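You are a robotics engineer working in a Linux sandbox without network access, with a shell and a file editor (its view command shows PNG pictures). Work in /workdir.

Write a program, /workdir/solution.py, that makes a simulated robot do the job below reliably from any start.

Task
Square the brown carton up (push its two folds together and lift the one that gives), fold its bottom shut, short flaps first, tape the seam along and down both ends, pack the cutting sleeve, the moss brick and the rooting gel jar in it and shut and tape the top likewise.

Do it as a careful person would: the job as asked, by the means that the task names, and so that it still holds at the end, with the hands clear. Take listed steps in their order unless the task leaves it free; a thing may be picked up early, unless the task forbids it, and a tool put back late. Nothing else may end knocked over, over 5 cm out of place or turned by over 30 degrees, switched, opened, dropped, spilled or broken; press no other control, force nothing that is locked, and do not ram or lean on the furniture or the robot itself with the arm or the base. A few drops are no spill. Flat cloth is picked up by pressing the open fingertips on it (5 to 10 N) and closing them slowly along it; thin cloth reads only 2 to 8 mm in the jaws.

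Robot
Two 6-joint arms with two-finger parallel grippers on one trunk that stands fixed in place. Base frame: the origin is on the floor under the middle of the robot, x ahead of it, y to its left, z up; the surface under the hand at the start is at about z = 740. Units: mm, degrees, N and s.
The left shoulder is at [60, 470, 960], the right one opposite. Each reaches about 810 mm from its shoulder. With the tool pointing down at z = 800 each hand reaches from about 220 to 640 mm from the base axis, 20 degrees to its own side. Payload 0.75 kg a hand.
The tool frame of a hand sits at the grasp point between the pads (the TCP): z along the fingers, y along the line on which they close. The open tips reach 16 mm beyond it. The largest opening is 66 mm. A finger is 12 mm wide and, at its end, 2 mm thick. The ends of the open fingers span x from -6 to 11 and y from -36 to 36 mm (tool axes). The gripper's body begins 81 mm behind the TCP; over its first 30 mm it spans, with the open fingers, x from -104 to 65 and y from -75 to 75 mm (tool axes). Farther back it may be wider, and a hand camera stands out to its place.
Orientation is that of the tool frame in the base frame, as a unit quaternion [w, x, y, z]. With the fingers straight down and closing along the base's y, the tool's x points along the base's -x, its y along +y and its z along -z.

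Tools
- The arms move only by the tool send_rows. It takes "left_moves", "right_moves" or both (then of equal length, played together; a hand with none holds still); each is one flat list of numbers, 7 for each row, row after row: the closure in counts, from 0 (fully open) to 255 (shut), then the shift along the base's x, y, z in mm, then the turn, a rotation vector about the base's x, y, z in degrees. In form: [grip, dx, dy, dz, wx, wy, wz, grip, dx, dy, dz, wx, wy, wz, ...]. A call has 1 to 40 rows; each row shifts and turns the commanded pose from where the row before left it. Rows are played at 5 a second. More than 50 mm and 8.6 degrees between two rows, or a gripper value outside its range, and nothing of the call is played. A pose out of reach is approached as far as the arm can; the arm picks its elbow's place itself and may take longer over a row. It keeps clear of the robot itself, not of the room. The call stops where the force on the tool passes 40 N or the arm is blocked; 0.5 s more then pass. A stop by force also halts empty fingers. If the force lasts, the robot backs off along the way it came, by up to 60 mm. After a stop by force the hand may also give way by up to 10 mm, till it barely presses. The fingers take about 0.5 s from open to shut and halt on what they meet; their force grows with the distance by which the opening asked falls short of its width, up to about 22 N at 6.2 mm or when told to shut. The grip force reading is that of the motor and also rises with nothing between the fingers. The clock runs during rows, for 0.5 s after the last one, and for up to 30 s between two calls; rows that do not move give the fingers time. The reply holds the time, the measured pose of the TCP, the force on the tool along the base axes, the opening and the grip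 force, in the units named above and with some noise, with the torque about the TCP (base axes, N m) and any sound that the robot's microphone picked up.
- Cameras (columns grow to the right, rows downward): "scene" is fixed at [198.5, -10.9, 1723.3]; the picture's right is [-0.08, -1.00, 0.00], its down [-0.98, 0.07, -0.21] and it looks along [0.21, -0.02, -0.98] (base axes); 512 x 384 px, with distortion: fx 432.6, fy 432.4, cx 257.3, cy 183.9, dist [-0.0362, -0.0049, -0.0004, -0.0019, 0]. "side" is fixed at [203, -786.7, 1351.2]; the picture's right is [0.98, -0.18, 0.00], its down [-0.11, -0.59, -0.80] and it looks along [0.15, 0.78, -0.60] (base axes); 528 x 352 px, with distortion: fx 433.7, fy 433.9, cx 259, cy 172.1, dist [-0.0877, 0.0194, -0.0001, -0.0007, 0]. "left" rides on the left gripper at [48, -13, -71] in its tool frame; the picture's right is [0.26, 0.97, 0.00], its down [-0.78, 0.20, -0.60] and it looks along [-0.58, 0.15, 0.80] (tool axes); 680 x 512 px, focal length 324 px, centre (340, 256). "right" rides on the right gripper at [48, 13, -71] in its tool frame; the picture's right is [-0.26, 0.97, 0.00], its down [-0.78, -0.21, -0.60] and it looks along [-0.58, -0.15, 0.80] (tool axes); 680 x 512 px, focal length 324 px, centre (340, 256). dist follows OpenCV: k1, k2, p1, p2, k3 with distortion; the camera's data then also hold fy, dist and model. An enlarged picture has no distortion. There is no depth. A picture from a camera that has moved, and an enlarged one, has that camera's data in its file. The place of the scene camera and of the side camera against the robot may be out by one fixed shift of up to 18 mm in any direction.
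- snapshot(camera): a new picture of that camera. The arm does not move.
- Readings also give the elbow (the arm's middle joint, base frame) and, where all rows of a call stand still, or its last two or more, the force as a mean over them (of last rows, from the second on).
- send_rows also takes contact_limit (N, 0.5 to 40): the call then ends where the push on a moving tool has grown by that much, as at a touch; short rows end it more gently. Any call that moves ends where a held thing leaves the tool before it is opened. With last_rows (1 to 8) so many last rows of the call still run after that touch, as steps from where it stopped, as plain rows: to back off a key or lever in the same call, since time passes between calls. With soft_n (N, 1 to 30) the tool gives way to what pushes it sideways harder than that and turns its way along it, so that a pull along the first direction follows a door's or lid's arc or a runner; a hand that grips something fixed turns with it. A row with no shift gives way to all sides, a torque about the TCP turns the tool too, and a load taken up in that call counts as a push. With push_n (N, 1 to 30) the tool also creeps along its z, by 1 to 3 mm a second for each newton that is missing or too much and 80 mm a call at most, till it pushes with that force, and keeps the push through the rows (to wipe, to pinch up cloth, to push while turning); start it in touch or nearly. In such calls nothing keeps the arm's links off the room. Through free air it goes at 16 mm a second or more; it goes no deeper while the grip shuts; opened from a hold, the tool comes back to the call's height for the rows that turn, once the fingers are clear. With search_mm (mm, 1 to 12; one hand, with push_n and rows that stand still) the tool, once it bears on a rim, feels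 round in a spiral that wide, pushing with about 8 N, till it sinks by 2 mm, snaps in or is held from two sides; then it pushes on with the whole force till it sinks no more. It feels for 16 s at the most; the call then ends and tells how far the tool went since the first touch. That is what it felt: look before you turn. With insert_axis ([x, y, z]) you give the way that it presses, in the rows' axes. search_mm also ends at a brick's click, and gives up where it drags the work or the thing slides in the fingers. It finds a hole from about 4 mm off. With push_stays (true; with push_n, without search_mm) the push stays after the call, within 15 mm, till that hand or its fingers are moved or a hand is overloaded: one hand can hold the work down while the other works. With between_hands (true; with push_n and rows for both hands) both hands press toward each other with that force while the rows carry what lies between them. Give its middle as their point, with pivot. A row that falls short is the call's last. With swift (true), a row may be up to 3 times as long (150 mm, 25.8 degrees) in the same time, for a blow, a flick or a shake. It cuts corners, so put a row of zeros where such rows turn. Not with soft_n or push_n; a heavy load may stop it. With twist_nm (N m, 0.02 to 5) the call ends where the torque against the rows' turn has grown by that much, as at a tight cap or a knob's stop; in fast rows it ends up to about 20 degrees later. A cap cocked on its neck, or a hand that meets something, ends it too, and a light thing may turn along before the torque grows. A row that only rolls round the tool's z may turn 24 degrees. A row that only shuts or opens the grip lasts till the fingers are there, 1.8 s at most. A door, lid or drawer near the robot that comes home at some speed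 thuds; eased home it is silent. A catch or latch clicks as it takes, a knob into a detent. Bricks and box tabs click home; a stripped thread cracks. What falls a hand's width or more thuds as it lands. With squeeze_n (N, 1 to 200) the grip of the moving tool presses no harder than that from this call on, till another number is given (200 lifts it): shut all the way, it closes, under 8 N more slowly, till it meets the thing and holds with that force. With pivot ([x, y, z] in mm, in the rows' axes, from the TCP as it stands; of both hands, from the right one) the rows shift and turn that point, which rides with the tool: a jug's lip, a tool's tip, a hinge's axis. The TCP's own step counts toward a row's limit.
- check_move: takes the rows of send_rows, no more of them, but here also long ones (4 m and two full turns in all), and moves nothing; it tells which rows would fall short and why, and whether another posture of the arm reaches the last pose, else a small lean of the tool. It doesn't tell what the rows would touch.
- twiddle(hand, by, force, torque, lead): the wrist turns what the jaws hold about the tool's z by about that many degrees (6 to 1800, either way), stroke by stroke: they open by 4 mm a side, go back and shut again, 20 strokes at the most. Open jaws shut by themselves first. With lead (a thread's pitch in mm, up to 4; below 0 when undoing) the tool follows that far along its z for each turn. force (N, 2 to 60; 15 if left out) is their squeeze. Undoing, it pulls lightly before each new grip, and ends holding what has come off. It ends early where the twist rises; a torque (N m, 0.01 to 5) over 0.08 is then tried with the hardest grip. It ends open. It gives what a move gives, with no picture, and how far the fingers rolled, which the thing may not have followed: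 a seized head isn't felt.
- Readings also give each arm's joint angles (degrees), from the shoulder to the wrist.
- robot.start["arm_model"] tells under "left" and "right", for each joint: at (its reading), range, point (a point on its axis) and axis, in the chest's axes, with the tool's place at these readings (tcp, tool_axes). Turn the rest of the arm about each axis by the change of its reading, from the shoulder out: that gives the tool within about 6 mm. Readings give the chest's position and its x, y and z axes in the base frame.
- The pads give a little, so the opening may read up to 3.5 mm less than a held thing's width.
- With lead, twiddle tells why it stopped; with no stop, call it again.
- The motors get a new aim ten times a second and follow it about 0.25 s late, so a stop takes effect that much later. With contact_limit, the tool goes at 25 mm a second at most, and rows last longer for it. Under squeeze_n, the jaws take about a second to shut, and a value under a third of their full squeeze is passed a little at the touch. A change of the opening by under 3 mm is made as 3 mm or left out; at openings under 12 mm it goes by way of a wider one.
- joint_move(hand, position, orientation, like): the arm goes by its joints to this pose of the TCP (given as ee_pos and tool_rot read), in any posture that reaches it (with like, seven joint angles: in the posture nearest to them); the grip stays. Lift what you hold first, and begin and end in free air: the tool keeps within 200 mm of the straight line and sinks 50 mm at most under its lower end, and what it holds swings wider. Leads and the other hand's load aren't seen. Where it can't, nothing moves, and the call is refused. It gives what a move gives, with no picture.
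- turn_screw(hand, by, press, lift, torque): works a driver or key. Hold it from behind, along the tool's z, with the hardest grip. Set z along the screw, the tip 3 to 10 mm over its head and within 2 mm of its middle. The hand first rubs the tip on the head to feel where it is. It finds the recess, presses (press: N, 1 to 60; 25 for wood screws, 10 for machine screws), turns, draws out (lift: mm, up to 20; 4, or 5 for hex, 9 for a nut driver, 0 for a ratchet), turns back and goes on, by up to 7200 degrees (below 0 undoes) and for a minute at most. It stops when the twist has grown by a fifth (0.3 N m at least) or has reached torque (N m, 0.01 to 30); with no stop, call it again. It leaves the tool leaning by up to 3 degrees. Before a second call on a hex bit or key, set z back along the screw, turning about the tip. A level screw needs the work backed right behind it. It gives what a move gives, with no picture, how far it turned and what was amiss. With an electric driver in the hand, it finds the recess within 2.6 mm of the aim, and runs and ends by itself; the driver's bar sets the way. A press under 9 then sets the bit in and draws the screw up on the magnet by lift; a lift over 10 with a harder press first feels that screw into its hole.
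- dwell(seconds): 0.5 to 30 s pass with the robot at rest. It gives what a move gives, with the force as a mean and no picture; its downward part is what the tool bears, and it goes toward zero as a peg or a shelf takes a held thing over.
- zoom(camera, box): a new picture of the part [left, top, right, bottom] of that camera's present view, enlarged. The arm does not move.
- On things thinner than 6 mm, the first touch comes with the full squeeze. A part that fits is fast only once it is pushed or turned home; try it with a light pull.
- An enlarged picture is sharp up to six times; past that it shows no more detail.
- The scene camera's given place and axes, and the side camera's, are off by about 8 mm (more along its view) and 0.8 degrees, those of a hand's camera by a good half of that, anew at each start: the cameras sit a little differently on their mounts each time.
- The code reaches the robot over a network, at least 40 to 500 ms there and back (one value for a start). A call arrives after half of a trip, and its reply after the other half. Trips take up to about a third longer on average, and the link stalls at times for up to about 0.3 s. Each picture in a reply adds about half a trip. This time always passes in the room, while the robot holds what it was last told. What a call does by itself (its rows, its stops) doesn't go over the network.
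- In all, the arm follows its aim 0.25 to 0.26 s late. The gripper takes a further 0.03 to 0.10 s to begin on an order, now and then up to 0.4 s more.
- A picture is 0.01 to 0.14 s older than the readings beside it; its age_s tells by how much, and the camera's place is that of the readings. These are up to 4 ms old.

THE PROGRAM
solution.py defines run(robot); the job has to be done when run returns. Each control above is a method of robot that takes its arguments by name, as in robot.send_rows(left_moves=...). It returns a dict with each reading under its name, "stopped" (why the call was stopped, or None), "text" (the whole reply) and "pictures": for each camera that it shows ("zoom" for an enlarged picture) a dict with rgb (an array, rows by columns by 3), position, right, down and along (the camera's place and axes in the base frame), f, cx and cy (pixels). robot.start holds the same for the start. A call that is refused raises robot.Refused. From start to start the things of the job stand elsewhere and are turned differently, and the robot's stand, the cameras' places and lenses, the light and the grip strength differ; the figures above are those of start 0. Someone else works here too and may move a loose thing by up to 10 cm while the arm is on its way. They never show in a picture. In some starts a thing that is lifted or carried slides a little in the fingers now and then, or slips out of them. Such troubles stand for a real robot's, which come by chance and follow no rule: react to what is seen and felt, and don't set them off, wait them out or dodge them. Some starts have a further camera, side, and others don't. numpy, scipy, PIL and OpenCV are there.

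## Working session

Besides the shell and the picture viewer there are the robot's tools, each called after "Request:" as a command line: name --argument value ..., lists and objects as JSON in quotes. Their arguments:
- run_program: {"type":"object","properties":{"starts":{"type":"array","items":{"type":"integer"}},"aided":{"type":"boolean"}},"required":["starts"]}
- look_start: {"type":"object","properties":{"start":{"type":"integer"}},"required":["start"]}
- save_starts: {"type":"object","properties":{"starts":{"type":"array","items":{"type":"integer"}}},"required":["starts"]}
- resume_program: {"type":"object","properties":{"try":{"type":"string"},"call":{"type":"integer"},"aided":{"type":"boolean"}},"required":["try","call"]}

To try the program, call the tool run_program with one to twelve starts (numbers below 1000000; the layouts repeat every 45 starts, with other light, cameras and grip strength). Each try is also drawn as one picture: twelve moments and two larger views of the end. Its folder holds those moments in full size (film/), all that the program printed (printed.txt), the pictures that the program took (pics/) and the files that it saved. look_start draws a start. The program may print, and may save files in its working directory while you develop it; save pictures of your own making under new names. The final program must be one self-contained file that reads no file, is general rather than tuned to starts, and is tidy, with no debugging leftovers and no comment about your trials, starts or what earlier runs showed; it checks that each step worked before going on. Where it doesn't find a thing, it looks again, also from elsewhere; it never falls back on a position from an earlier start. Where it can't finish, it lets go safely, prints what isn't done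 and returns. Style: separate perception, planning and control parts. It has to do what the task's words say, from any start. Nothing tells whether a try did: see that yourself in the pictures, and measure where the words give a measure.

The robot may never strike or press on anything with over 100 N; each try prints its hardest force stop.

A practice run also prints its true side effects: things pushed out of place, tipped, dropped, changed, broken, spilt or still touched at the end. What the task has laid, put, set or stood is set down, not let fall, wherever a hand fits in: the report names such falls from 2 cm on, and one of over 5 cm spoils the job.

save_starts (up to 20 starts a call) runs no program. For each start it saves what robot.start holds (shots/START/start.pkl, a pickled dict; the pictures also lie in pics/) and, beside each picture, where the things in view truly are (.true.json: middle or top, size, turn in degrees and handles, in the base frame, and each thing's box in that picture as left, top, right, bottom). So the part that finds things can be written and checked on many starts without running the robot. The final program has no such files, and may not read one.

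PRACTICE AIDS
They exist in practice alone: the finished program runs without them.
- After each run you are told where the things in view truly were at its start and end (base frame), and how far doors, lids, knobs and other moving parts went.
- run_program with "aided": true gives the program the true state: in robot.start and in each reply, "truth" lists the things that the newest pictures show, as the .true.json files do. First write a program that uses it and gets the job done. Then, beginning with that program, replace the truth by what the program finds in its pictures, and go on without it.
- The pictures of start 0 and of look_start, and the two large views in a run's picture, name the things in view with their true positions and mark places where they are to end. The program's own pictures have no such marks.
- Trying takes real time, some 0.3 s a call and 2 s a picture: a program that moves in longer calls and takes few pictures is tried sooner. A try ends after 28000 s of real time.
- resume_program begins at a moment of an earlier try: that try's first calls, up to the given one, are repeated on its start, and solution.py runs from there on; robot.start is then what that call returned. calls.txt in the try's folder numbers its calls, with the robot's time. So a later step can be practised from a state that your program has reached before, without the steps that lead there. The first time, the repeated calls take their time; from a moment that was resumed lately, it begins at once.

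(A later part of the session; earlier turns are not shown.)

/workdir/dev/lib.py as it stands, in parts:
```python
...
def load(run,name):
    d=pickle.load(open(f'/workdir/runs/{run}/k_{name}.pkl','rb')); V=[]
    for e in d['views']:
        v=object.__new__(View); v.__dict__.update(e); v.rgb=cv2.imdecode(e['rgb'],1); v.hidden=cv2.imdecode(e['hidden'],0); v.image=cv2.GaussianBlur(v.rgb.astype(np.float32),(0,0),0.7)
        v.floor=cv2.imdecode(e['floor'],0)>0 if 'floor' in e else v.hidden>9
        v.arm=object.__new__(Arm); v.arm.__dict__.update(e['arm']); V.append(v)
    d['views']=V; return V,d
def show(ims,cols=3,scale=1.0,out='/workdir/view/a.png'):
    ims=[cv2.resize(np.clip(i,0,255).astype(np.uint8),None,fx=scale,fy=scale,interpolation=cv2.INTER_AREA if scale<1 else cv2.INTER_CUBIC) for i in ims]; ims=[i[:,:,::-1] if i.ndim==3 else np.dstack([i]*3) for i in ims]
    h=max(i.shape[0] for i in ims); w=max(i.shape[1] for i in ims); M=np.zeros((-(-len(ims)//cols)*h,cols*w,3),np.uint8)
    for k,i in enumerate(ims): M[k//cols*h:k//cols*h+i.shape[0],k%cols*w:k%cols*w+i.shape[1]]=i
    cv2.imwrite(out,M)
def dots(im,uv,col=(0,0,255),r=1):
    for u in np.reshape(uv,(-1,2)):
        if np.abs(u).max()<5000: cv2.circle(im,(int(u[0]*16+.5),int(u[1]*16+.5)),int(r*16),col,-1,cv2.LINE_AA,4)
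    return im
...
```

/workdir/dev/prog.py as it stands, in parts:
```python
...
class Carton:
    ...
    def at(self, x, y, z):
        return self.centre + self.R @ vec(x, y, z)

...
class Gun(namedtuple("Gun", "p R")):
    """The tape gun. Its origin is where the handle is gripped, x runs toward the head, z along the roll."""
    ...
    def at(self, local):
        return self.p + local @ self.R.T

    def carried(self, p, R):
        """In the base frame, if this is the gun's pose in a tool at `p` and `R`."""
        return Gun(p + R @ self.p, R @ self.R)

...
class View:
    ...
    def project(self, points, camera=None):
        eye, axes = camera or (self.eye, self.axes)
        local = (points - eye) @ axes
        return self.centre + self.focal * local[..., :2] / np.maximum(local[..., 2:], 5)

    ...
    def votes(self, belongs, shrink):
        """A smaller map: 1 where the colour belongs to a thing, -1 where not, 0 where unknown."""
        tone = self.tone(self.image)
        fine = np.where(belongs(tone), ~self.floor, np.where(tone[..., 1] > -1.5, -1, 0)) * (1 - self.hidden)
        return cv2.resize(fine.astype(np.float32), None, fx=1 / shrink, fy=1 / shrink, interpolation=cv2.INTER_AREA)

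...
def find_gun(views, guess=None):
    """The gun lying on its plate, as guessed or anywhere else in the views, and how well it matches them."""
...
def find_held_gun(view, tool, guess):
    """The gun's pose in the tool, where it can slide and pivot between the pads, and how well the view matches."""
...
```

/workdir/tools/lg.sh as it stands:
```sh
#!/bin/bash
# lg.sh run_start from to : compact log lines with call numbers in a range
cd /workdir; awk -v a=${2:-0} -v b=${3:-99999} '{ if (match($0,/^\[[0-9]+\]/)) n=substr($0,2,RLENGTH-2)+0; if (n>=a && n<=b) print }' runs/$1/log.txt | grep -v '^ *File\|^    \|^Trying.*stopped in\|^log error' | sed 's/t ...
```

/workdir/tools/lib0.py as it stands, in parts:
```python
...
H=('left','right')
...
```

Request:
run_program --starts '[21,4,13,26,39,41,8,7]' --aided true

```text
start 21: the program ran to its end; ended at 1991 s after 844 calls; force stops 0; side effects: none; picture: runs/099_start21/film.png
truly, at the start (base frame, mm): brown carton middle [373.0, -171.0, 742.0], turned -61.0 degrees; cutting sleeve middle [512.0, 83.0, 759.0], turned -121.0 degrees; brown carton inside top [335.0, -193.0, 818.0], turned -61.0 degrees; moss brick middle [402.0, 82.0, 756.0], turned -91.0 degrees; rooting gel jar middle [319.0, 129.0, 760.0], turned -123.0 degrees; brown carton front bottom flap middle [296.0, -214.0, 742.0], turned to 0.0 degrees (shut 90.0, open 0.0); brown carton back bottom flap middle [369.0, -345.0, 751.0], turned to 0.0 degrees (shut 90.0, open 0.0); brown carton left bottom flap middle [282.0, -182.0, 748.0], turned to 0.0 degrees (shut 90.0, open 0.0); brown carton back wall middle [447.0, -302.0, 751.0], turned to 178.0 degrees (shut 90.0, open 0.0); brown carton left wall middle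 [356.0, -140.0, 748.0], turned to 2.0 degrees (shut 90.0, open 0.0); brown carton right bottom flap middle [390.0, -374.0, 744.0], turned to -0.0 degrees (shut 90.0, open 0.0); brown carton right wall middle [464.0, -332.0, 744.0], turned to 2.0 degrees (shut 90.0, open 0.0); brown carton front top flap middle [451.0, -127.0, 742.0], turned to 0.0 degrees (shut 90.0, open 0.0); brown carton left top flap middle [430.0, -99.0, 748.0], turned to 0.0 degrees (shut 90.0, open 0.0); brown carton back top flap middle [524.0, -258.0, 751.0], turned to 0.0 degrees (shut 90.0, open 0.0); brown carton right top flap middle [538.0, -291.0, 744.0], turned to -0.0 degrees (shut 90.0, open 0.0)
truly, at the end (base frame, mm): brown carton middle [449.0, -25.0, 792.0], turned -91.0 degrees; cutting sleeve middle [374.0, -30.0, 763.0], turned -1.0 degrees; brown carton inside top [372.0, -23.0, 748.0], turned -91.0 degrees; moss brick middle [400.0, -28.0, 797.0], turned -1.0 degrees; rooting gel jar middle [331.0, -26.0, 801.0], turned -115.0 degrees; red tape gun middle [377.0, -558.0, 769.0], turned 26.0 degrees; brown carton right top flap middle [370.0, -99.0, 836.0], turned to 94.4 degrees (shut 90.0, open 0.0); brown carton right wall middle [370.0, -137.0, 792.0], turned to 88.6 degrees (shut 90.0, open 0.0)
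truly, parts that move: brown carton front bottom flap turns from 90 (shut) to 0 (open) degrees: 0 at the start, -1.5 to 90.5 on the way, 90 at the end; brown carton back bottom flap turns from 90 (shut) to 0 (open) degrees: 0 at the start, -1.5 to 90.6 on the way, 90 at the end; brown carton left bottom flap turns from 90 (shut) to 0 (open) degrees: 0 at the start, 0 to 159.7 on the way, 89.7 at the end; brown carton back wall turns from 90 (shut) to 0 (open) degrees: 178 at the start, 45 to 178 on the way, 91.4 at the end; brown carton left wall turns from 90 (shut) to 0 (open) degrees: 2 at the start, 2 to 135 on the way, 88.6 at the end; brown carton right bottom flap turns from 90 (shut) to 0 (open) degrees: -0 at the start, -0 to 161.9 on the way, 90.6 at the end; brown carton right wall turns from 90 (shut) to 0 (open) degrees: 2 at the start, 2 to 135 on the way, 88.6 at the end; brown carton front top flap turns from 90 (shut) to 0 (open) degrees: 0 at the start, -1.1 to 90.6 on the way, 90.4 at the end

start 4: the program ran to its end; ended at 2091 s after 902 calls; force stops 0; side effects: none; picture: runs/099_start4/film.png
truly, at the start (base frame, mm): brown carton middle [474.0, -281.0, 742.0], turned -99.0 degrees; cutting sleeve middle [558.0, 2.0, 759.0], turned -90.0 degrees; brown carton inside top [430.0, -274.0, 818.0], turned -99.0 degrees; moss brick middle [450.0, 21.0, 756.0], turned -71.0 degrees; rooting gel jar middle [366.0, -1.0, 760.0], turned -100.0 degrees; brown carton back bottom flap middle [364.0, -416.0, 751.0], turned to 0.0 degrees (shut 90.0, open 0.0); brown carton left bottom flap middle [396.0, -233.0, 748.0], turned to 0.0 degrees (shut 90.0, open 0.0); brown carton back wall middle [452.0, -429.0, 751.0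], turned to 178.0 degrees (shut 90.0, open 0.0); brown carton front bottom flap middle [386.0, -267.0, 742.0], turned to 0.0 degrees (shut 90.0, open 0.0); brown carton left wall middle [480.0, -246.0, 748.0], turned to 2.0 degrees (shut 90.0, open 0.0); brown carton back top flap middle [539.0, -442.0, 751.0], turned to 0.0 degrees (shut 90.0, open 0.0); brown carton front top flap middle [562.0, -294.0, 742.0], turned to 0.0 degrees (shut 90.0, open 0.0); brown carton left top flap middle [564.0, -259.0, 748.0], turned to 0.0 degrees (shut 90.0, open 0.0); carton leaflet middle [738.0, -63.0, 873.0], turned -96.0 degrees; red tape gun middle [428.0, -669.0, 769.0], turned -4.0 degrees
truly, at the end (base frame, mm): brown carton middle [288.0, -28.0, 792.0], turned 90.0 degrees; cutting sleeve middle [369.0, -30.0, 763.0], turned -1.0 degrees; moss brick middle [391.0, -29.0, 798.0], turned 180.0 degrees; rooting gel jar middle [320.0, -29.0, 802.0], turned -92.0 degrees; brown carton left top flap middle [365.0, -102.0, 837.0], turned to 93.0 degrees (shut 90.0, open 0.0); brown carton left wall middle [365.0, -140.0, 792.0], turned to 89.7 degrees (shut 90.0, open 0.0); red tape gun middle [429.0, -670.0, 769.0], turned -4.0 degrees
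truly, parts that move: brown carton back bottom flap turns from 90 (shut) to 0 (open) degrees: 0 at the start, -1.4 to 90.7 on the way, 90.1 at the end; brown carton left bottom flap turns from 90 (shut) to 0 (open) degrees: 0 at the start, 0 to 160.9 on the way, 91.1 at the end; brown carton back wall turns from 90 (shut) to 0 (open) degrees: 178 at the start, 45 to 178 on the way, 90.3 at the end; brown carton front bottom flap turns from 90 (shut) to 0 (open) degrees: 0 at the start, -1.4 to 90.7 on the way, 90.1 at the end; brown carton left wall turns from 90 (shut) to 0 (open) degrees: 2 at the start, 2 to 135 on the way, 89.7 at the end; brown carton back top flap turns from 90 (shut) to 0 (open) degrees: 0 at the start, -0.1 to 90.6 on the way, 90.5 at the end; brown carton front top flap turns from 90 (shut) to 0 (open) degrees: 0 at the start, -0.9 to 90.6 on the way, 90.5 at the end; brown carton left top flap turns from 90 (shut) to 0 (open) degrees: 0 at the start, 0 to 160.9 on the way, 93 at the end

start 13: the program ran to its end; ended at 2210 s after 951 calls; force stops 0; side effects: none; picture: runs/099_start13/film.png
truly, at the start (base frame, mm): brown carton middle [398.0, -235.0, 742.0], turned -98.0 degrees; cutting sleeve middle [515.0, 47.0, 759.0], turned -95.0 degrees; brown carton inside top [354.0, -229.0, 818.0], turned -98.0 degrees; moss brick middle [412.0, 34.0, 756.0], turned -71.0 degrees; rooting gel jar middle [322.0, 89.0, 760.0], turned -93.0 degrees; brown carton back wall middle [376.0, -384.0, 751.0], turned to 178.0 degrees (shut 90.0, open 0.0); brown carton back bottom flap middle [288.0, -371.0, 751.0], turned to 0.0 degrees (shut 90.0, open 0.0); brown carton left wall middle [403.0, -201.0, 748.0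], turned to 2.0 degrees (shut 90.0, open 0.0); brown carton front bottom flap middle [310.0, -222.0, 742.0], turned to 0.0 degrees (shut 90.0, open 0.0); brown carton back top flap middle [464.0, -397.0, 751.0], turned to 0.0 degrees (shut 90.0, open 0.0); brown carton left bottom flap middle [319.0, -188.0, 748.0], turned to 0.0 degrees (shut 90.0, open 0.0); brown carton front top flap middle [486.0, -248.0, 742.0], turned to 0.0 degrees (shut 90.0, open 0.0); brown carton left top flap middle [487.0, -213.0, 748.0], turned to 0.0 degrees (shut 90.0, open 0.0); carton leaflet middle [678.0, 92.0, 873.0], turned -84.0 degrees; red tape gun middle [370.0, -591.0, 769.0], turned 12.0 degrees
truly, at the end (base frame, mm): brown carton middle [296.0, -30.0, 792.0], turned 90.0 degrees; cutting sleeve middle [377.0, -32.0, 763.0], turned -1.0 degrees; moss brick middle [401.0, -30.0, 798.0], turned -180.0 degrees; rooting gel jar middle [332.0, -32.0, 802.0], turned -56.0 degrees; red tape gun middle [393.0, -642.0, 769.0], turned 24.0 degrees; brown carton left top flap middle [373.0, -104.0, 835.0], turned to 96.3 degrees (shut 90.0, open 0.0); brown carton left wall middle [373.0, -142.0, 792.0], turned to 89.6 degrees (shut 90.0, open 0.0)
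truly, parts that move: brown carton back wall turns from 90 (shut) to 0 (open) degrees: 178 at the start, 45 to 178 on the way, 90.4 at the end; brown carton back bottom flap turns from 90 (shut) to 0 (open) degrees: 0 at the start, -1.5 to 90.7 on the way, 90.1 at the end; brown carton left wall turns from 90 (shut) to 0 (open) degrees: 2 at the start, 2 to 135 on the way, 89.6 at the end; brown carton front bottom flap turns from 90 (shut) to 0 (open) degrees: 0 at the start, -1.4 to 90.7 on the way, 90.1 at the end; brown carton back top flap turns from 90 (shut) to 0 (open) degrees: 0 at the start, -0.4 to 90.8 on the way, 90.7 at the end; brown carton left bottom flap turns from 90 (shut) to 0 (open) degrees: 0 at the start, 0 to 159.6 on the way, 91.5 at the end; brown carton front top flap turns from 90 (shut) to 0 (open) degrees: 0 at the start, -0.8 to 90.7 on the way, 90.7 at the end; brown carton left top flap turns from 90 (shut) to 0 (open) degrees: 0 at the start, 0 to 161.3 on the way, 96.3 at the end

start 26: the program ran to its end; ended at 276 s after 131 calls; force stops 0; side effects: none; picture: runs/099_start26/film.png
truly, at the start (base frame, mm): brown carton middle [359.0, -230.0, 742.0], turned -78.0 degrees; cutting sleeve middle [510.0, 0.0, 759.0], turned -79.0 degrees; brown carton inside top [315.0, -239.0, 818.0], turned -78.0 degrees; moss brick middle [407.0, -28.0, 756.0], turned -111.0 degrees; rooting gel jar middle [325.0, 9.0, 760.0], turned -86.0 degrees; brown carton back wall middle [389.0, -376.0, 751.0], turned to 178.0 degrees (shut 90.0, open 0.0); brown carton back top flap middle [476.0, -358.0, 751.0], turned to 0.0 degrees (shut 90.0, open 0.0); brown carton back bottom flap middle [302.0, -394.0, 751.0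], turned to 0.0 degrees (shut 90.0, open 0.0); brown carton left wall middle [351.0, -195.0, 748.0], turned to 2.0 degrees (shut 90.0, open 0.0); brown carton left bottom flap middle [268.0, -213.0, 748.0], turned to 0.0 degrees (shut 90.0, open 0.0); brown carton left top flap middle [434.0, -178.0, 748.0], turned to 0.0 degrees (shut 90.0, open 0.0); brown carton front top flap middle [445.0, -211.0, 742.0], turned to 0.0 degrees (shut 90.0, open 0.0); brown carton front bottom flap middle [272.0, -248.0, 742.0], turned to 0.0 degrees (shut 90.0, open 0.0); red tape gun middle [403.0, -665.0, 769.0], turned -16.0 degrees
truly, at the end (base frame, mm): brown carton middle [359.0, -230.0, 742.0], turned -78.0 degrees; cutting sleeve middle [461.0, 250.0, 759.0], turned 1.0 degrees; brown carton inside top [315.0, -239.0, 818.0], turned -78.0 degrees; moss brick middle [328.0, 251.0, 756.0], turned 0.0 degrees; rooting gel jar middle [325.0, 9.0, 760.0], turned -86.0 degrees; brown carton back wall middle [389.0, -376.0, 751.0], turned to 178.0 degrees (shut 90.0, open 0.0); brown carton back bottom flap middle [302.0, -394.0, 751.0], turned to 0.0 degrees (shut 90.0, open 0.0); brown carton back top flap middle [476.0, -358.0, 751.0], turned to 0.0 degrees (shut 90.0, open 0.0); red tape gun middle [403.0, -665.0, 769.0], turned -16.0 degrees; brown carton front bottom flap middle [272.0, -248.0, 742.0], turned to 0.0 degrees (shut 90.0, open 0.0); brown carton left wall middle [351.0, -195.0, 748.0], turned to 2.0 degrees (shut 90.0, open 0.0); brown carton front top flap middle [445.0, -211.0, 742.0], turned to 0.0 degrees (shut 90.0, open 0.0); brown carton left bottom flap middle [268.0, -213.0, 748.0], turned to 0.0 degrees (shut 90.0, open 0.0); brown carton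 left top flap middle [434.0, -178.0, 748.0], turned to 0.0 degrees (shut 90.0, open 0.0)
truly, parts that move: brown carton back wall turns from 90 (shut) to 0 (open) degrees: 178 at the start, 178 to 178 on the way, 178 at the end; brown carton back top flap turns from 90 (shut) to 0 (open) degrees: 0 at the start, 0 to 0 on the way, 0 at the end; brown carton back bottom flap turns from 90 (shut) to 0 (open) degrees: 0 at the start, 0 to 0 on the way, 0 at the end; brown carton left wall turns from 90 (shut) to 0 (open) degrees: 2 at the start, 2 to 2 on the way, 2 at the end; brown carton left bottom flap turns from 90 (shut) to 0 (open) degrees: 0 at the start, 0 to 0 on the way, 0 at the end; brown carton left top flap turns from 90 (shut) to 0 (open) degrees: 0 at the start, 0 to 0 on the way, 0 at the end; brown carton front top flap turns from 90 (shut) to 0 (open) degrees: 0 at the start, 0 to 0 on the way, 0 at the end; brown carton front bottom flap turns from 90 (shut) to 0 (open) degrees: 0 at the start, 0 to 0 on the way, 0 at the end

start 39: the program ran to its end; ended at 2702 s after 1136 calls; force stops 3, the hardest at 57 N; side effects: none; picture: runs/099_start39/film.png
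truly, at the start (base frame, mm): brown carton middle [488.0, -129.0, 742.0], turned -76.0 degrees; cutting sleeve middle [600.0, 137.0, 759.0], turned -90.0 degrees; brown carton inside top [445.0, -140.0, 818.0], turned -76.0 degrees; moss brick middle [512.0, 70.0, 756.0], turned -93.0 degrees; rooting gel jar middle [425.0, 95.0, 760.0], turned -87.0 degrees; brown carton front bottom flap middle [402.0, -150.0, 742.0], turned to 0.0 degrees (shut 90.0, open 0.0); brown carton left bottom flap middle [397.0, -115.0, 748.0], turned to 0.0 degrees (shut 90.0, open 0.0); brown carton back bottom flap middle [438.0, -296.0, 751.0], turned to 0.0 degrees (shut 90.0, open 0.0); brown carton left wall middle [480.0, -95.0, 748.0], turned to 2.0 degrees (shut 90.0, open 0.0); brown carton back wall middle [524.0, -275.0, 751.0], turned to 178.0 degrees (shut 90.0, open 0.0); brown carton left top flap middle [562.0, -75.0, 748.0], turned to 0.0 degrees (shut 90.0, open 0.0); brown carton front top flap middle [575.0, -108.0, 742.0], turned to 0.0 degrees (shut 90.0, open 0.0); brown carton back top flap middle [610.0, -254.0, 751.0], turned to 0.0 degrees (shut 90.0, open 0.0)
truly, at the end (base frame, mm): brown carton middle [305.0, -37.0, 792.0], turned 89.0 degrees; cutting sleeve middle [386.0, -39.0, 763.0], turned -2.0 degrees; brown carton inside top [382.0, -38.0, 748.0], turned 89.0 degrees; moss brick middle [409.0, -40.0, 798.0], turned 178.0 degrees; rooting gel jar middle [336.0, -34.0, 801.0], turned -80.0 degrees; red tape gun middle [497.0, -583.0, 769.0], turned 14.0 degrees; brown carton left top flap middle [381.0, -112.0, 835.0], turned to 96.7 degrees (shut 90.0, open 0.0); brown carton left wall middle [380.0, -150.0, 792.0], turned to 90.4 degrees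 (shut 90.0, open 0.0)
truly, parts that move: brown carton front bottom flap turns from 90 (shut) to 0 (open) degrees: 0 at the start, 0 to 90.8 on the way, 90 at the end; brown carton left bottom flap turns from 90 (shut) to 0 (open) degrees: 0 at the start, 0 to 161.5 on the way, 92.4 at the end; brown carton back bottom flap turns from 90 (shut) to 0 (open) degrees: 0 at the start, 0 to 90.6 on the way, 90 at the end; brown carton left wall turns from 90 (shut) to 0 (open) degrees: 2 at the start, 2 to 135 on the way, 90.4 at the end; brown carton back wall turns from 90 (shut) to 0 (open) degrees: 178 at the start, 45 to 178 on the way, 89.6 at the end; brown carton left top flap turns from 90 (shut) to 0 (open) degrees: 0 at the start, 0 to 161.3 on the way, 96.7 at the end; brown carton front top flap turns from 90 (shut) to 0 (open) degrees: 0 at the start, -0.3 to 90.8 on the way, 90.8 at the end; brown carton back top flap turns from 90 (shut) to 0 (open) degrees: 0 at the start, -0.7 to 90.9 on the way, 90.7 at the end

start 41: the program ran to its end; ended at 2105 s after 852 calls; force stops 0; side effects: none; picture: runs/099_start41/film.png
truly, at the start (base frame, mm): brown carton middle [456.0, -228.0, 742.0], turned -93.0 degrees; cutting sleeve middle [601.0, 27.0, 759.0], turned -80.0 degrees; brown carton inside top [411.0, -226.0, 818.0], turned -93.0 degrees; moss brick middle [494.0, 57.0, 756.0], turned -91.0 degrees; rooting gel jar middle [418.0, 47.0, 760.0], turned -66.0 degrees; brown carton back bottom flap middle [360.0, -373.0, 751.0], turned to 0.0 degrees (shut 90.0, open 0.0); brown carton front bottom flap middle [367.0, -223.0, 742.0], turned to 0.0 degrees (shut 90.0, open 0.0); brown carton left bottom flap middle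 [373.0, -189.0, 748.0], turned to 0.0 degrees (shut 90.0, open 0.0); brown carton back wall middle [448.0, -378.0, 751.0], turned to 178.0 degrees (shut 90.0, open 0.0); brown carton left wall middle [458.0, -193.0, 748.0], turned to 2.0 degrees (shut 90.0, open 0.0); brown carton right bottom flap middle [362.0, -408.0, 744.0], turned to -0.0 degrees (shut 90.0, open 0.0); brown carton right wall middle [447.0, -413.0, 744.0], turned to 2.0 degrees (shut 90.0, open 0.0); brown carton back top flap middle [537.0, -382.0, 751.0], turned to 0.0 degrees (shut 90.0, open 0.0); brown carton front top flap middle [545.0, -232.0, 742.0], turned to 0.0 degrees (shut 90.0, open 0.0); brown carton left top flap middle [543.0, -197.0, 748.0], turned to 0.0 degrees (shut 90.0, open 0.0); brown carton right top flap middle [531.0, -417.0, 744.0], turned to -0.0 degrees (shut 90.0, open 0.0)
truly, at the end (base frame, mm): brown carton middle [308.0, -32.0, 792.0], turned 91.0 degrees; cutting sleeve middle [385.0, -30.0, 763.0], turned 0.0 degrees; brown carton inside top [385.0, -30.0, 748.0], turned 91.0 degrees; moss brick middle [414.0, -31.0, 798.0], turned -179.0 degrees; rooting gel jar middle [339.0, -29.0, 801.0], turned -59.0 degrees; red tape gun middle [516.0, -598.0, 769.0], turned 23.0 degrees; brown carton left top flap middle [387.0, -105.0, 836.0], turned to 94.1 degrees (shut 90.0, open 0.0); brown carton left wall middle [388.0, -143.0, 792.0], turned to 90.7 degrees (shut 90.0, open 0.0)
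truly, parts that move: brown carton back bottom flap turns from 90 (shut) to 0 (open) degrees: 0 at the start, -1.4 to 90.6 on the way, 90 at the end; brown carton front bottom flap turns from 90 (shut) to 0 (open) degrees: 0 at the start, -1.4 to 90.7 on the way, 90 at the end; brown carton left bottom flap turns from 90 (shut) to 0 (open) degrees: 0 at the start, 0 to 164.2 on the way, 89.7 at the end; brown carton back wall turns from 90 (shut) to 0 (open) degrees: 178 at the start, 45 to 178 on the way, 89.3 at the end; brown carton left wall turns from 90 (shut) to 0 (open) degrees: 2 at the start, 2 to 135 on the way, 90.7 at the end; brown carton right bottom flap turns from 90 (shut) to 0 (open) degrees: -0 at the start, -0 to 161.1 on the way, 92.1 at the end; brown carton right wall turns from 90 (shut) to 0 (open) degrees: 2 at the start, 2 to 135 on the way, 90.7 at the end; brown carton back top flap turns from 90 (shut) to 0 (open) degrees: 0 at the start, -1.8 to 90.7 on the way, 90.5 at the end

start 8: the program ran to its end; ended at 1050 s after 469 calls; force stops 0; side effects: none; picture: runs/099_start8/film.png
truly, at the start (base frame, mm): brown carton middle [412.0, -128.0, 742.0], turned -116.0 degrees; cutting sleeve middle [552.0, 91.0, 759.0], turned -73.0 degrees; brown carton inside top [372.0, -109.0, 818.0], turned -116.0 degrees; moss brick middle [448.0, 63.0, 756.0], turned -91.0 degrees; rooting gel jar middle [376.0, 86.0, 760.0], turned -72.0 degrees; brown carton back wall middle [347.0, -264.0, 751.0], turned to 178.0 degrees (shut 90.0, open 0.0); brown carton back bottom flap middle [267.0, -225.0, 751.0], turned to 0.0 degrees (shut 90.0, open 0.0); brown carton right wall middle [332.0, -296.0, 744.0], turned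 to 2.0 degrees (shut 90.0, open 0.0); brown carton left bottom flap middle [351.0, -60.0, 748.0], turned to 0.0 degrees (shut 90.0, open 0.0); brown carton back top flap middle [428.0, -302.0, 751.0], turned to 0.0 degrees (shut 90.0, open 0.0); brown carton right bottom flap middle [256.0, -259.0, 744.0], turned to -0.0 degrees (shut 90.0, open 0.0); brown carton right top flap middle [409.0, -332.0, 744.0], turned to -0.0 degrees (shut 90.0, open 0.0); brown carton front bottom flap middle [332.0, -90.0, 742.0], turned to 0.0 degrees (shut 90.0, open 0.0); brown carton left wall middle [427.0, -97.0, 748.0], turned to 2.0 degrees (shut 90.0, open 0.0); brown carton front top flap middle [492.0, -167.0, 742.0], turned to 0.0 degrees (shut 90.0, open 0.0); brown carton left top flap middle [504.0, -133.0, 748.0], turned to 0.0 degrees (shut 90.0, open 0.0)
truly, at the end (base frame, mm): brown carton middle [286.0, -42.0, 866.0], turned -91.0 degrees; cutting sleeve middle [555.0, 246.0, 759.0], turned 0.0 degrees; brown carton inside top [363.0, -44.0, 911.0], turned -91.0 degrees; moss brick middle [415.0, 246.0, 756.0], turned -1.0 degrees; rooting gel jar middle [330.0, 241.0, 760.0], turned -13.0 degrees; brown carton right bottom flap middle [361.0, -117.0, 906.0], turned to 100.2 degrees (shut 90.0, open 0.0); brown carton right wall middle [361.0, -154.0, 866.0], turned to 90.9 degrees (shut 90.0, open 0.0); brown carton front bottom flap middle [324.0, -43.0, 917.0], turned to 90.8 degrees (shut 90.0, open 0.0); brown carton left bottom flap middle [365.0, 31.0, 909.0], turned to 96.1 degrees (shut 90.0, open 0.0); red tape gun middle [340.0, -345.0, 769.0], turned 91.0 degrees; brown carton back bottom flap middle [402.0, -42.0, 917.0], turned to 90.4 degrees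 (shut 90.0, open 0.0); brown carton right top flap middle [360.0, -154.0, 782.0], turned to 1.0 degrees (shut 90.0, open 0.0); brown carton left wall middle [366.0, 69.0, 866.0], turned to 90.9 degrees (shut 90.0, open 0.0); brown carton back wall middle [440.0, -43.0, 866.0], turned to 89.1 degrees (shut 90.0, open 0.0); brown carton front top flap middle [286.0, -42.0, 778.0], turned to 0.4 degrees (shut 90.0, open 0.0); brown carton left top flap middle [366.0, 69.0, 782.0], turned to 0.0 degrees (shut 90.0, open 0.0)
truly, parts that move: brown carton back wall turns from 90 (shut) to 0 (open) degrees: 178 at the start, 45 to 178 on the way, 89.1 at the end; brown carton back bottom flap turns from 90 (shut) to 0 (open) degrees: 0 at the start, -1.4 to 90.5 on the way, 90.4 at the end; brown carton right wall turns from 90 (shut) to 0 (open) degrees: 2 at the start, 2 to 135 on the way, 90.9 at the end; brown carton left bottom flap turns from 90 (shut) to 0 (open) degrees: 0 at the start, 0 to 160.3 on the way, 96.1 at the end; brown carton back top flap turns from 90 (shut) to 0 (open) degrees: 0 at the start, 0 to 1.6 on the way, 0.9 at the end; brown carton right bottom flap turns from 90 (shut) to 0 (open) degrees: -0 at the start, -0 to 162.6 on the way, 100.2 at the end; brown carton right top flap turns from 90 (shut) to 0 (open) degrees: -0 at the start, -0 to 1 on the way, 1 at the end; brown carton front bottom flap turns from 90 (shut) to 0 (open) degrees: 0 at the start, -1.5 to 90.8 on the way, 90.8 at the end

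start 7: the program ran to its end; ended at 2161 s after 887 calls; force stops 0; side effects: none; picture: runs/099_start7/film.png
truly, at the start (base frame, mm): brown carton middle [388.0, -233.0, 742.0], turned -113.0 degrees; cutting sleeve middle [513.0, 70.0, 759.0], turned -112.0 degrees; brown carton inside top [347.0, -216.0, 818.0], turned -113.0 degrees; moss brick middle [419.0, 42.0, 756.0], turned -90.0 degrees; rooting gel jar middle [328.0, 83.0, 760.0], turned -78.0 degrees; brown carton back top flap middle [412.0, -406.0, 751.0], turned to 0.0 degrees (shut 90.0, open 0.0); brown carton back wall middle [330.0, -372.0, 751.0], turned to 178.0 degrees (shut 90.0, open 0.0); brown carton front top flap middle [470.0, -268.0, 742.0], turned to 0.0 degrees (shut 90.0, open 0.0); brown carton left top flap middle [480.0, -234.0, 748.0], turned to 0.0 degrees (shut 90.0, open 0.0); brown carton left wall middle [402.0, -201.0, 748.0], turned to 2.0 degrees (shut 90.0, open 0.0); brown carton right top flap middle [395.0, -437.0, 744.0], turned to -0.0 degrees (shut 90.0, open 0.0); brown carton right wall middle [316.0, -404.0, 744.0], turned to 2.0 degrees (shut 90.0, open 0.0); brown carton back bottom flap middle [248.0, -337.0, 751.0], turned to 0.0 degrees (shut 90.0, open 0.0); brown carton front bottom flap middle [306.0, -199.0, 742.0], turned to 0.0 degrees (shut 90.0, open 0.0); brown carton left bottom flap middle [323.0, -168.0, 748.0], turned to 0.0 degrees (shut 90.0, open 0.0); brown carton right bottom flap middle [238.0, -371.0, 744.0], turned to -0.0 degrees (shut 90.0, open 0.0)
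truly, at the end (base frame, mm): brown carton middle [447.0, -32.0, 792.0], turned -90.0 degrees; cutting sleeve middle [371.0, -34.0, 762.0], turned 1.0 degrees; brown carton inside top [370.0, -32.0, 748.0], turned -90.0 degrees; moss brick middle [391.0, -34.0, 797.0], turned 180.0 degrees; rooting gel jar middle [324.0, -32.0, 801.0], turned -128.0 degrees; red tape gun middle [404.0, -649.0, 769.0], turned -17.0 degrees; brown carton right top flap middle [370.0, -108.0, 836.0], turned to 95.0 degrees (shut 90.0, open 0.0); brown carton right wall middle [371.0, -146.0, 792.0], turned to 88.3 degrees (shut 90.0, open 0.0)
truly, parts that move: brown carton back top flap turns from 90 (shut) to 0 (open) degrees: 0 at the start, -0.7 to 90.5 on the way, 90.5 at the end; brown carton back wall turns from 90 (shut) to 0 (open) degrees: 178 at the start, 45 to 178 on the way, 91.7 at the end; brown carton front top flap turns from 90 (shut) to 0 (open) degrees: 0 at the start, -0.8 to 90.5 on the way, 90.4 at the end; brown carton left top flap turns from 90 (shut) to 0 (open) degrees: 0 at the start, 0 to 159.7 on the way, 93.1 at the end; brown carton left wall turns from 90 (shut) to 0 (open) degrees: 2 at the start, 2 to 135 on the way, 88.3 at the end; brown carton right top flap turns from 90 (shut) to 0 (open) degrees: -0 at the start, -0 to 163.3 on the way, 95 at the end; brown carton right wall turns from 90 (shut) to 0 (open) degrees: 2 at the start, 2 to 135 on the way, 88.3 at the end; brown carton back bottom flap turns from 90 (shut) to 0 (open) degrees: 0 at the start, -1.4 to 90.6 on the way, 90 at the end
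```

```bash
cd /workdir; python tools/sum.py 099 | cut -c1-1300; tail -12 runs/099_start26/log.txt | cut -c1-200; tools/lg.sh 099_start8 395 470
```

```text
099_start13 {'slide_flat': 2, 'turn': 22, 'tape_half': 5, 'recover': 5} 232:STOP row 29 (right hand): the held thing left the tool; 382:MOVED; Trying to turn the carton: the carton is not where it was.; 422:MOVED; Trying to turn the carton: the carton is not where it was.; 460:STOP row 13 (right hand): the held thing left the tool; 469:ERR [-2.2 -0.7 3. 0.9 0. ] [-0.7 0.6 -0.1 0.2]; 677:STOP row 29 (left hand): the held thing left the tool; 711:ERR [-2.2 0.4 3.6 0.6 0. ] [-1.2 2.1 0.5 -0.1]; 830:MOVED; Trying to turn the carton: the carton is not where it was.; 868:MOVED; Trying to turn the carton: the carton is not where it was.; 947:share 0.51; ## ALL DONE call 951 t 1946
099_start21 {'slide_flat': 2} ## ALL DONE call 844 t 1790
099_start26 {}     raise GiveUp(f"there is no place to put the {good.name} aside"); <run_path>.GiveUp: there is no place to put the rooting gel jar aside
099_start39 {'slide_flat': 2, 'turn': 21, 'tape_half': 8, 'recover': 5} 238:STOP row 29 (right hand): the held thing left the tool; 615:STOP row 29 (right hand): the held thing left the tool; 641:MOVED; Trying to turn the carton: the carton is not where it was.; 690:MOVED; Trying to turn the carton: the carton is not where it was.; 749:OFF right q [-73 42 130 53 99 -84] goal [-76 24 122 51 105 -71]; 751:OFF right q [-15 13 101 42 44 -50] goal [-18 8 90 23 51 -42]; 752:STOP row 33 (right hand):  57 N ; 819:ERR [-0.6 1.4 1.7 -0.2 0. ] [-0.7 -6.9 -1.3 0.4]; 834:ERR [-0.7 -0.6 1.9 0.1 0. ] [ 0.4 -6.7 1.3 0.6]; 847:ERR [-1.1 0.1 1.6 0.3 0. ] [-1. -6.4 0. 0.8]; 860:ERR [-0.9 0.2 1.5 0.2 0. ] [ 1.5 -6.2 0.7 1. ]; 873:ERR [-0.8 1.1 2.1 0.5 0. ]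 [ 1.2 -5.8 0.2 1. ]; 918:OFF right q [-76 40 132 54 99 -83] goal [-78 23 123 53 105 -71]; 920:OFF right q [-15 18 93 40 48 -50] goal [-18 14 82 24 54 -44]; 921:STOP row 34 (right hand):  49 N ; 935:ERR [-0.4 -0.2 1.9 0.4 0. ] [ 0.1 -0.5 1. -4.1]; 1000:ERR [-0.3 -0.3 1.5 0.4 0. ] [ 0.3 -0.6 1.1 -4.1]; 1049:OFF right q [-76 39 132 54 99 -83] goal [-78 23 124 53 104 -71]; 1051:OFF right q [-16 18 92 39 48 -49] goal [-18 14 82 24 54 -44]; 1052:STOP row 35 (right hand):  48 N ; 1068:ERR [-0. 0.1 1.7 0.3 0. ] [ 0.1 -0.6 0.6 -4.1]; 1132:ERR [-0.9 1.4 2. 
099_start4 {'slide_flat': 2, 'turn': 21, 'recover': 2} 109:sleeve 0.44; 234:STOP row 29 (left hand): the held thing left the tool; 255:ERR [ 1.3 0.7 3.8 -0.5 0. ] [-1. 3.2 -0.5 1.6]; 268:ERR [ 1.9 1.6 4.7 -0.3 0. ] [-1.7 3.3 1.3 1.6]; 360:ERR [ 2.2 1.5 3.9 -0.3 0. ] [1. 1.2 1.7 1.3]; 380:MOVED; Trying to turn the carton: the carton is not where it was.; 413:ERR [ 0.4 0.5 3.5 -0.4 0. ] [-0.4 1.5 -0.5 1.6]; 424:ERR [ 1.7 0.4 3.7 -0.3 0. ] [-0.1 1.7 -0.2 1.6]; 481:ERR [ 2.2 -0. 3.3 -0.1 0. ] [-1.1 1.4 1.7 1.8]; 496:share 0.5; 496:ERR [ 2.4 1.2 4.8 -0. 0. ] [2.2 1.4 0. 2. ]; 524:ERR [ 1.9 0.5 4.6 -0.5 0. ] [-0.1 1.5 -0.5 -1.4]; 536:ERR [ 1.3 0.3 5.3 -0.4 0. ] [-0.2 1.3 -0.3 -1.4]; 540:sleeve 0.44; 560:ERR [ 2.4 -0.3 4.7 -1. 0. ] [-0.4 0.8 -0.1 -1.5]; 564:sleeve 0.42; 587:ERR [ 3.1 -0.8 3.9 -1. 0. ] [-0.1 0.8 -0.2 -1. ]; 613:ERR [ 2.6 -1.2 6. -1. 0. ] [-0.5 1.4 -0.1 -1.6]; 630:ERR [2.9 0.5 4.1 0. 0. ] [-0.1 0.4 0.2 -1. ]; 638:STOP row 29 (left hand): the held thing left the tool; 646:ERR [2.3 2.3 3.2 0.2 0. ] [-0.1 -1.1 -0.3 1.3]; 659:ERR [ 1.6 1.4 4. -0.7 0. ] [-2. 4.2 2.3 2. ]; 672:ERR [-0.4 1.2 4.8 -0.2 0. ] [-1.9 1.2 0.6 -1.5]; 687:ERR [ 3.2 -0. 3.4 0.3 0. ] [-0. 1.1 0.8 -1.7]; 766:ERR [ 2.1 0.6 3.2 -0.4 0. ] [ 0.4 -1.7 1.6 0.4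]; 781:ERR [ 1.5 0.8 3.5 -0.6 0. ] [ 0.8 -1.6 0.5 0.4]
099_start41 {} 241:STOP row 29 (left hand): the held thing left the tool; 369:ERR [ 1.6 -1. 3.2 -0.4 0. ] [ 1.6 1. 1.5 -0.2]; 502:ERR [ 1.1 -0.3 3.6 0.4 0. ] [ 0.2 0.8 0.1 -1.7]; 515:ERR [0.8 0.2 3.6 0.2 0. ] [-0.6 0.9 0.6 -1.5]; 536:ERR [ 1.9 -0.9 3. -0.2 0. ] [-0.1 0.9 -0.1 -1.3]; 677:ERR [ 3. 1.7 1.9 -0.2 0. ] [0.3 1.6 0.2 0.4]; ## ALL DONE call 852 t 1840
099_start7 {'slide_flat': 3} ## ALL DONE call 887 t 1888
099_start8 {'recover': 4} 225:STOP row 29 (left hand): the held thing left the tool; 335:STOP row 28 (right hand): the held thing left the tool; 340:OFF left q [57 2 66 6 89 5] goal [55 0 73 8 87 3]; 347:bare 48; 349:bare 48; 353:gun 0.0; Trying to tape the seam: the tape gun does not stay where it is seen.; 383:bare 48; 385:bare 48; Trying to tape the seam: the tape gun does not stay where it is seen.; 423:bare 48; 425:bare 48; 451:gun 0.18; Trying to tape the seam: the tape gun does not stay where it is seen.; 466:bare 48; 468:bare 48;     raise GiveUp(f"could not {what}"); <run_path>.GiveUp: could not tape the seam
  File "solution.py", line 1946, in attempt
    act()
  File "solution.py", line 2059, in <lambda>
    self.attempt(f"put the {name} aside", lambda: self.put_aside(name), lambda: not in_the_way(scene.goods[name], scene.site))
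  File "solution.py", line 2390, in g
    print(f'[{SPY.n}] >',name,*[x for x in a if isinstance(x,(str,int,float))]); return f(self,*a,**k)
  File "solution.py", line 2048, in put_aside
    spot = plan_parking(scene.goods[name], others, scene.site, scene.bounds)
  File "solution.py", line 1315, in plan_parking
    raise GiveUp(f"there is no place to put the {good.name} aside")
<run_path>.GiveUp: there is no place to put the rooting gel jar aside
[131] error | TRUE carton[359, -230, 742] y-78 t0 sleeve[461, 250, 759] y1 t0 brick[328, 251, 756] y0 t0 gun[403, -665, 769] y-16 t0 jar[325, 9, 760] y-86 t0
[395] gun [ 329.9 -188.7 769. ] -100.0 0.93 err [-14.9 71.3 0. ]
[399] gun [ 366.5 -419.9 769. ] 91.2 0.86 err [-1.5 4.2 0. ]
[403] gun [ 350.9 -187.7 769. ] -110.0 0.95 err [-8.4 73. 0. ]
[408] gun [ 366.2 -421.5 769. ] 91.5 0.76 err [-2.1 2.5 0. ]
[412] gun [ 312.5 -190.1 769. ] -91.0 0.9 err [-19.3 71.5 0. ]
Trying to tape the seam: the tape gun does not stay where it is seen.
[412] > recover
[421] EST 0 [369.2 -40.8 866.4 88.8 91. ] [90.8 96.2 92.2 96.9] 0.67
[423] bare 48
[425] bare 48
[425] > tape_half 0
[426] > fetch_gun
[430] gun [ 367.5 -420.9 769. ] 91.5 0.84 err [-0.8 3.1 0. ]
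[434] gun [ 318.9 -189.3 769. ] -94.2 0.93 err [-17.5 71.5 0. ]
[439] gun [ 366.2 -420.4 769. ] 91.2 0.84 err [-1.7 3.7 0. ]
[443] gun [ 319.3 -189.5 769. ] -94.8 0.9 err [-17.8 71.2 0. ]
[447] gun [ 366.6 -420. 769. ] 91.5 0.85 err [-1.7 4. 0. ]
[451] gun [ 314.8 -245.9 769. ] -98.0 0.18 err [-27. 14.3 0. ]
[455] gun [ 366.6 -419.6 769. ] 91.5 0.87 err [-1.7 4.4 0. ]
Trying to tape the seam: the tape gun does not stay where it is seen.
[455] > recover
[464] EST 0 [369.6 -40.5 866.2 88.6 91.1] [90.5 96.2 91.6 96.9] 0.66
[466] bare 48
[468] bare 48
## FAILED
Traceback (most recent call last):
<run_path>.GiveUp: could not tape the seam
[469] error | TRUE babof=90 carton[286, -42, 866] y-91 t90 sleeve[555, 246, 759] y0 t0 fbof=91 lbof=96 brick[415, 246, 756] y-1 t0 gun[340, -345, 769] y91 t0 rbof=100 rtf
```

```bash
cd /workdir && tools/lg.sh 099_start39 735 790; echo; tools/lg.sh 099_start39 905 935; echo; tools/lg.sh 099_start8 315 395
```

```text
[738] held [ 4.9 -1.5 26.4] [ 59.3 -33.5 236.5] 0.86 true [12.2 -0.6 19.3] [ 57.1 -39. 230.6]
[741] held [ 3.7 -1.5 211. ] [131.3 -33.5 386.5] 0.75 true [12.6 -0.1 25.8] [ 59. -37.7 236.8]
[749] OFF right q [-73. 42. 130. 53. 99. -84.] goal [-76. 24. 122. 51. 105. -71.]
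[750] > return_gun
[751] OFF right q [-15. 13. 101. 42. 44. -50.] goal [-18. 8. 90. 23. 51. -42.]
[752] STOPPED stopped in row 33 (right hand): force 57 N 
[752] > recover
[754] > return_gun
[766] EST 0 [383.7 -39.5 792.1 89.8 89.6] [53.9 92.5 53.2 97.8] 0.8
[766] > tape_half 2
[767] > fetch_gun
[770] gun [ 433.9 -612.3 769. ] 15.0 0.87 err [3.2 2.3 0. ]
[774] gun [ 434.7 -611.7 769. ] 15.0 0.86 err [4. 2.9 0. ]
[776] gun [ 430.5 -613. 769. ] 15.0 0.95 err [-0.2 1.6 0. ]

[905] held [ 9. -1.5 30.6] [ 74.3 -33.5 237.5] 0.87 true [ 9.7 -0.8 25.5] [ 71.5 -37.3 232.8]
[910] held [ 16. -1.5 214.8] [154.3 -33.5 382. ] 0.74 true [ 9.9 -0.7 26.9] [ 72.1 -36.8 234.1]
[918] OFF right q [-76. 40. 132. 54. 99. -83.] goal [-78. 23. 123. 53. 105. -71.]
[919] > return_gun
[920] OFF right q [-15. 18. 93. 40. 48. -50.] goal [-18. 14. 82. 24. 54. -44.]
[921] STOPPED stopped in row 34 (right hand): force 49 N 
[921] > recover
[923] > return_gun
[935] EST 0 [383.2 -40.3 793.9 89.8 89.5] [90.8 97.8 91.8 92.5] 0.66 ERR [-0.4 -0.2 1.9 0.4 0. ] [ 0.1 -0.5 1. -4.1]

[322] held [ 2.5 -1.5 18.8] [ 40.3 -33.5 232.5] 0.9 true [ 6. 0.3 15.6] [ 40.2 -36.3 229.1]
[328] held [ 1.5 -1.5 24.4] [ 42.3 -33.5 237.5] 0.9 true [ 7. -0.2 19.2] [ 43.4 -35.8 232.5]
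[332] held [ 1.5 -1.5 25.2] [ 41.3 -33.5 238.5] 0.85 true [ 8.7 -0.3 20.2] [ 43.5 -36.6 233.7]
[335] STOPPED stopped in row 28 (right hand): the held thing left the tool; the commanded pose is now the measured one
[335] > recover
[340] OFF left q [57. 2. 66. 6. 89. 5.] goal [55. 0. 73. 8. 87. 3.]
[345] EST 0 [369.6 -40.1 866.4 89.2 90.8] [90.1 96.2 89.6 96.9] 0.68
[347] bare 48
[349] bare 48
[349] > tape_half 2
[350] > fetch_gun
[353] gun [ 346.3 -346.3 769. ] -132.0 0.0 err [-43.1 -75.4 0. ]
[357] gun [ 355.7 -189.3 769. ] -112.2 0.92 err [-6.8 71.9 0. ]
[361] gun [ 367.5 -419.8 769. ] 92.5 0.68 err [-2.2 3.8 0. ]
[365] gun [ 311.8 -189.7 769. ] -91.2 0.91 err [-20.4 71.9 0. ]
[368] gun [ 366.2 -420.6 769. ] 91.2 0.85 err [-1.8 3.5 0. ]
[372] gun [ 340.5 -186.8 769. ] -105.2 0.92 err [-11.8 73.3 0. ]
Trying to tape the seam: the tape gun does not stay where it is seen.
[372] > recover
[381] EST 0 [370.1 -40. 866.7 88.9 90.9] [90.6 96.2 92.1 96.9] 0.67
[383] bare 48
[385] bare 48
[385] > tape_half 3
[386] > fetch_gun
[391] gun [ 366.9 -421.6 769. ] 91.5 0.8 err [-1.4 2.4 0. ]
[395] gun [ 329.9 -188.7 769. ] -100.0 0.93 err [-14.9 71.3 0. ]
```

```bash
cd /workdir/dev && cat > t_x.py <<'E'
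from lib import *
ims=[]
V,d=load('099_start39','g741'); v=V[0]; held,s=find_held_gun(v,d['tool'],Gun(*d['guess'])); im=v.rgb.copy(); im[v.hidden>0]//=2
for H,col in((held,(255,0,0)),(Gun(*d['held']),(0,0,255))):
    g=H.carried(*d['tool']); dots(im,v.project(np.vstack([g.at(b) for b in Gun.ORANGE])),col,1.5)
ims+=[im,(v.votes(is_gun,1)+1)*127]
V,d=load('099_start39','g738'); ims.append(V[0].rgb)
for n in ('u357','u361'):
    V,d=load('099_start8',n)
    g,s=find_gun(V)
    for v in V:
        im=v.rgb.copy(); dots(im,v.project(np.vstack([g.at(b) for b in Gun.RED])),(0,0,255),2); ims.append(im)
show(ims,3,0.75)
E
python t_x.py
```

```text
(no output)
```

View /workdir/view/a.png

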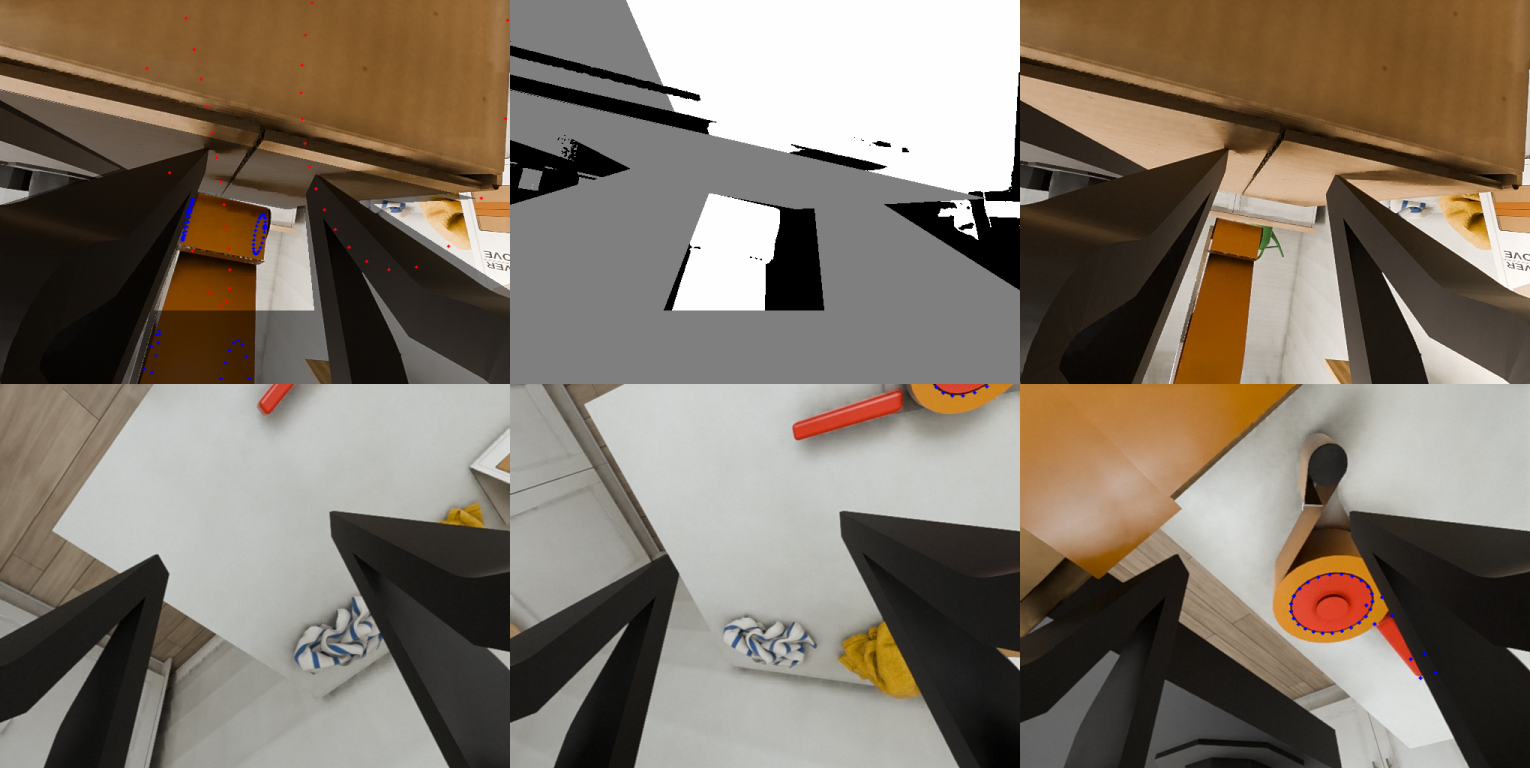

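```bash
cd /workdir && tools/lg.sh 099_start13 440 500; grep -h "left the tool" -B3 runs/090*/log.txt | cut -c1-150 | grep -v "row 2[89]" | head -40; sed -n '330,336p' runs/099_start8/calls.txt;  sed -n '455,461p' runs/099_start13/calls.txt
```

```text
[442] EST 0 [373. -40.9 868.3 270.4 89.6] [91.2 96.5 90.5 96.5] 0.72
[444] bare 132
[446] bare 132
[446] > tape_half 0
[447] > fetch_gun
[450] gun [ 297.3 -625.1 769. ] 12.0 0.94 err [3.4 2.4 0. ]
[460] STOPPED stopped in row 13 (right hand): the held thing left the tool; the commanded pose is now the measured one
[460] > recover
[469] EST 0 [372.8 -41.5 869. 90.3 89.7] [90. 96.5 90.5 96.5] 0.67 ERR [-2.2 -0.7 3. 0.9 0. ] [-0.7 0.6 -0.1 0.2]
[471] bare 129
[473] bare 129
[473] > tape_half 2
[474] > fetch_gun
[479] gun [ 325.3 -691.7 769. ] 25.0 0.89 err [7.3 5.1 0. ]
[483] gun [ 325.3 -693.4 769. ] 25.0 0.86 err [7.3 3.5 0. ]
[487] gun [ 323.5 -693.5 769. ] 24.8 0.96 err [5.7 3.1 0. ]
## fold the bottom shut call 214 t 456 robot t 461.7
[214] > fold_flaps 87.0
[214] > fold_short_flaps 87.0 2
--
[590] > fold_short_flaps 87.0 2
[590] > turn 90
[603] EST 0 [372.1 -17.1 793.2  89.7  90.6] [ 0.2  0.2  1.  -0.1] 0.72
--
[623] > fold_short_flaps 87.0 2
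[623] > turn 90
[636] EST 0 [383.7 -15.9 793.9  90.   89.8] [ 0.6 -0.5  1.3  1.4] 0.72
--
[872] > tape_half 0
[873] > fetch_gun
[877] gun [ 376.4 -555.3  769. ] -11.5 0.94 err [ 1.4 -0.5  0. ]
[883] STOPPED stopped in row 6 (right hand): the held thing left the tool; the commanded pose is now the measured one
Trying to tape the seam: stopped in row 6 (right hand): the held thing left the tool; the commanded pose is now the measured one.
330 738.1 s send_rows
331 738.3 s snapshot
332 738.6 s snapshot
333 747.5 s send_rows
334 756.2 s send_rows
335 762.9 s send_rows
336 764.4 s send_rows
455 1014.4 s send_rows
456 1015.2 s send_rows
457 1016.0 s send_rows
458 1016.9 s send_rows
459 1021.9 s send_rows
460 1026.0 s send_rows
461 1027.4 s send_rows
```

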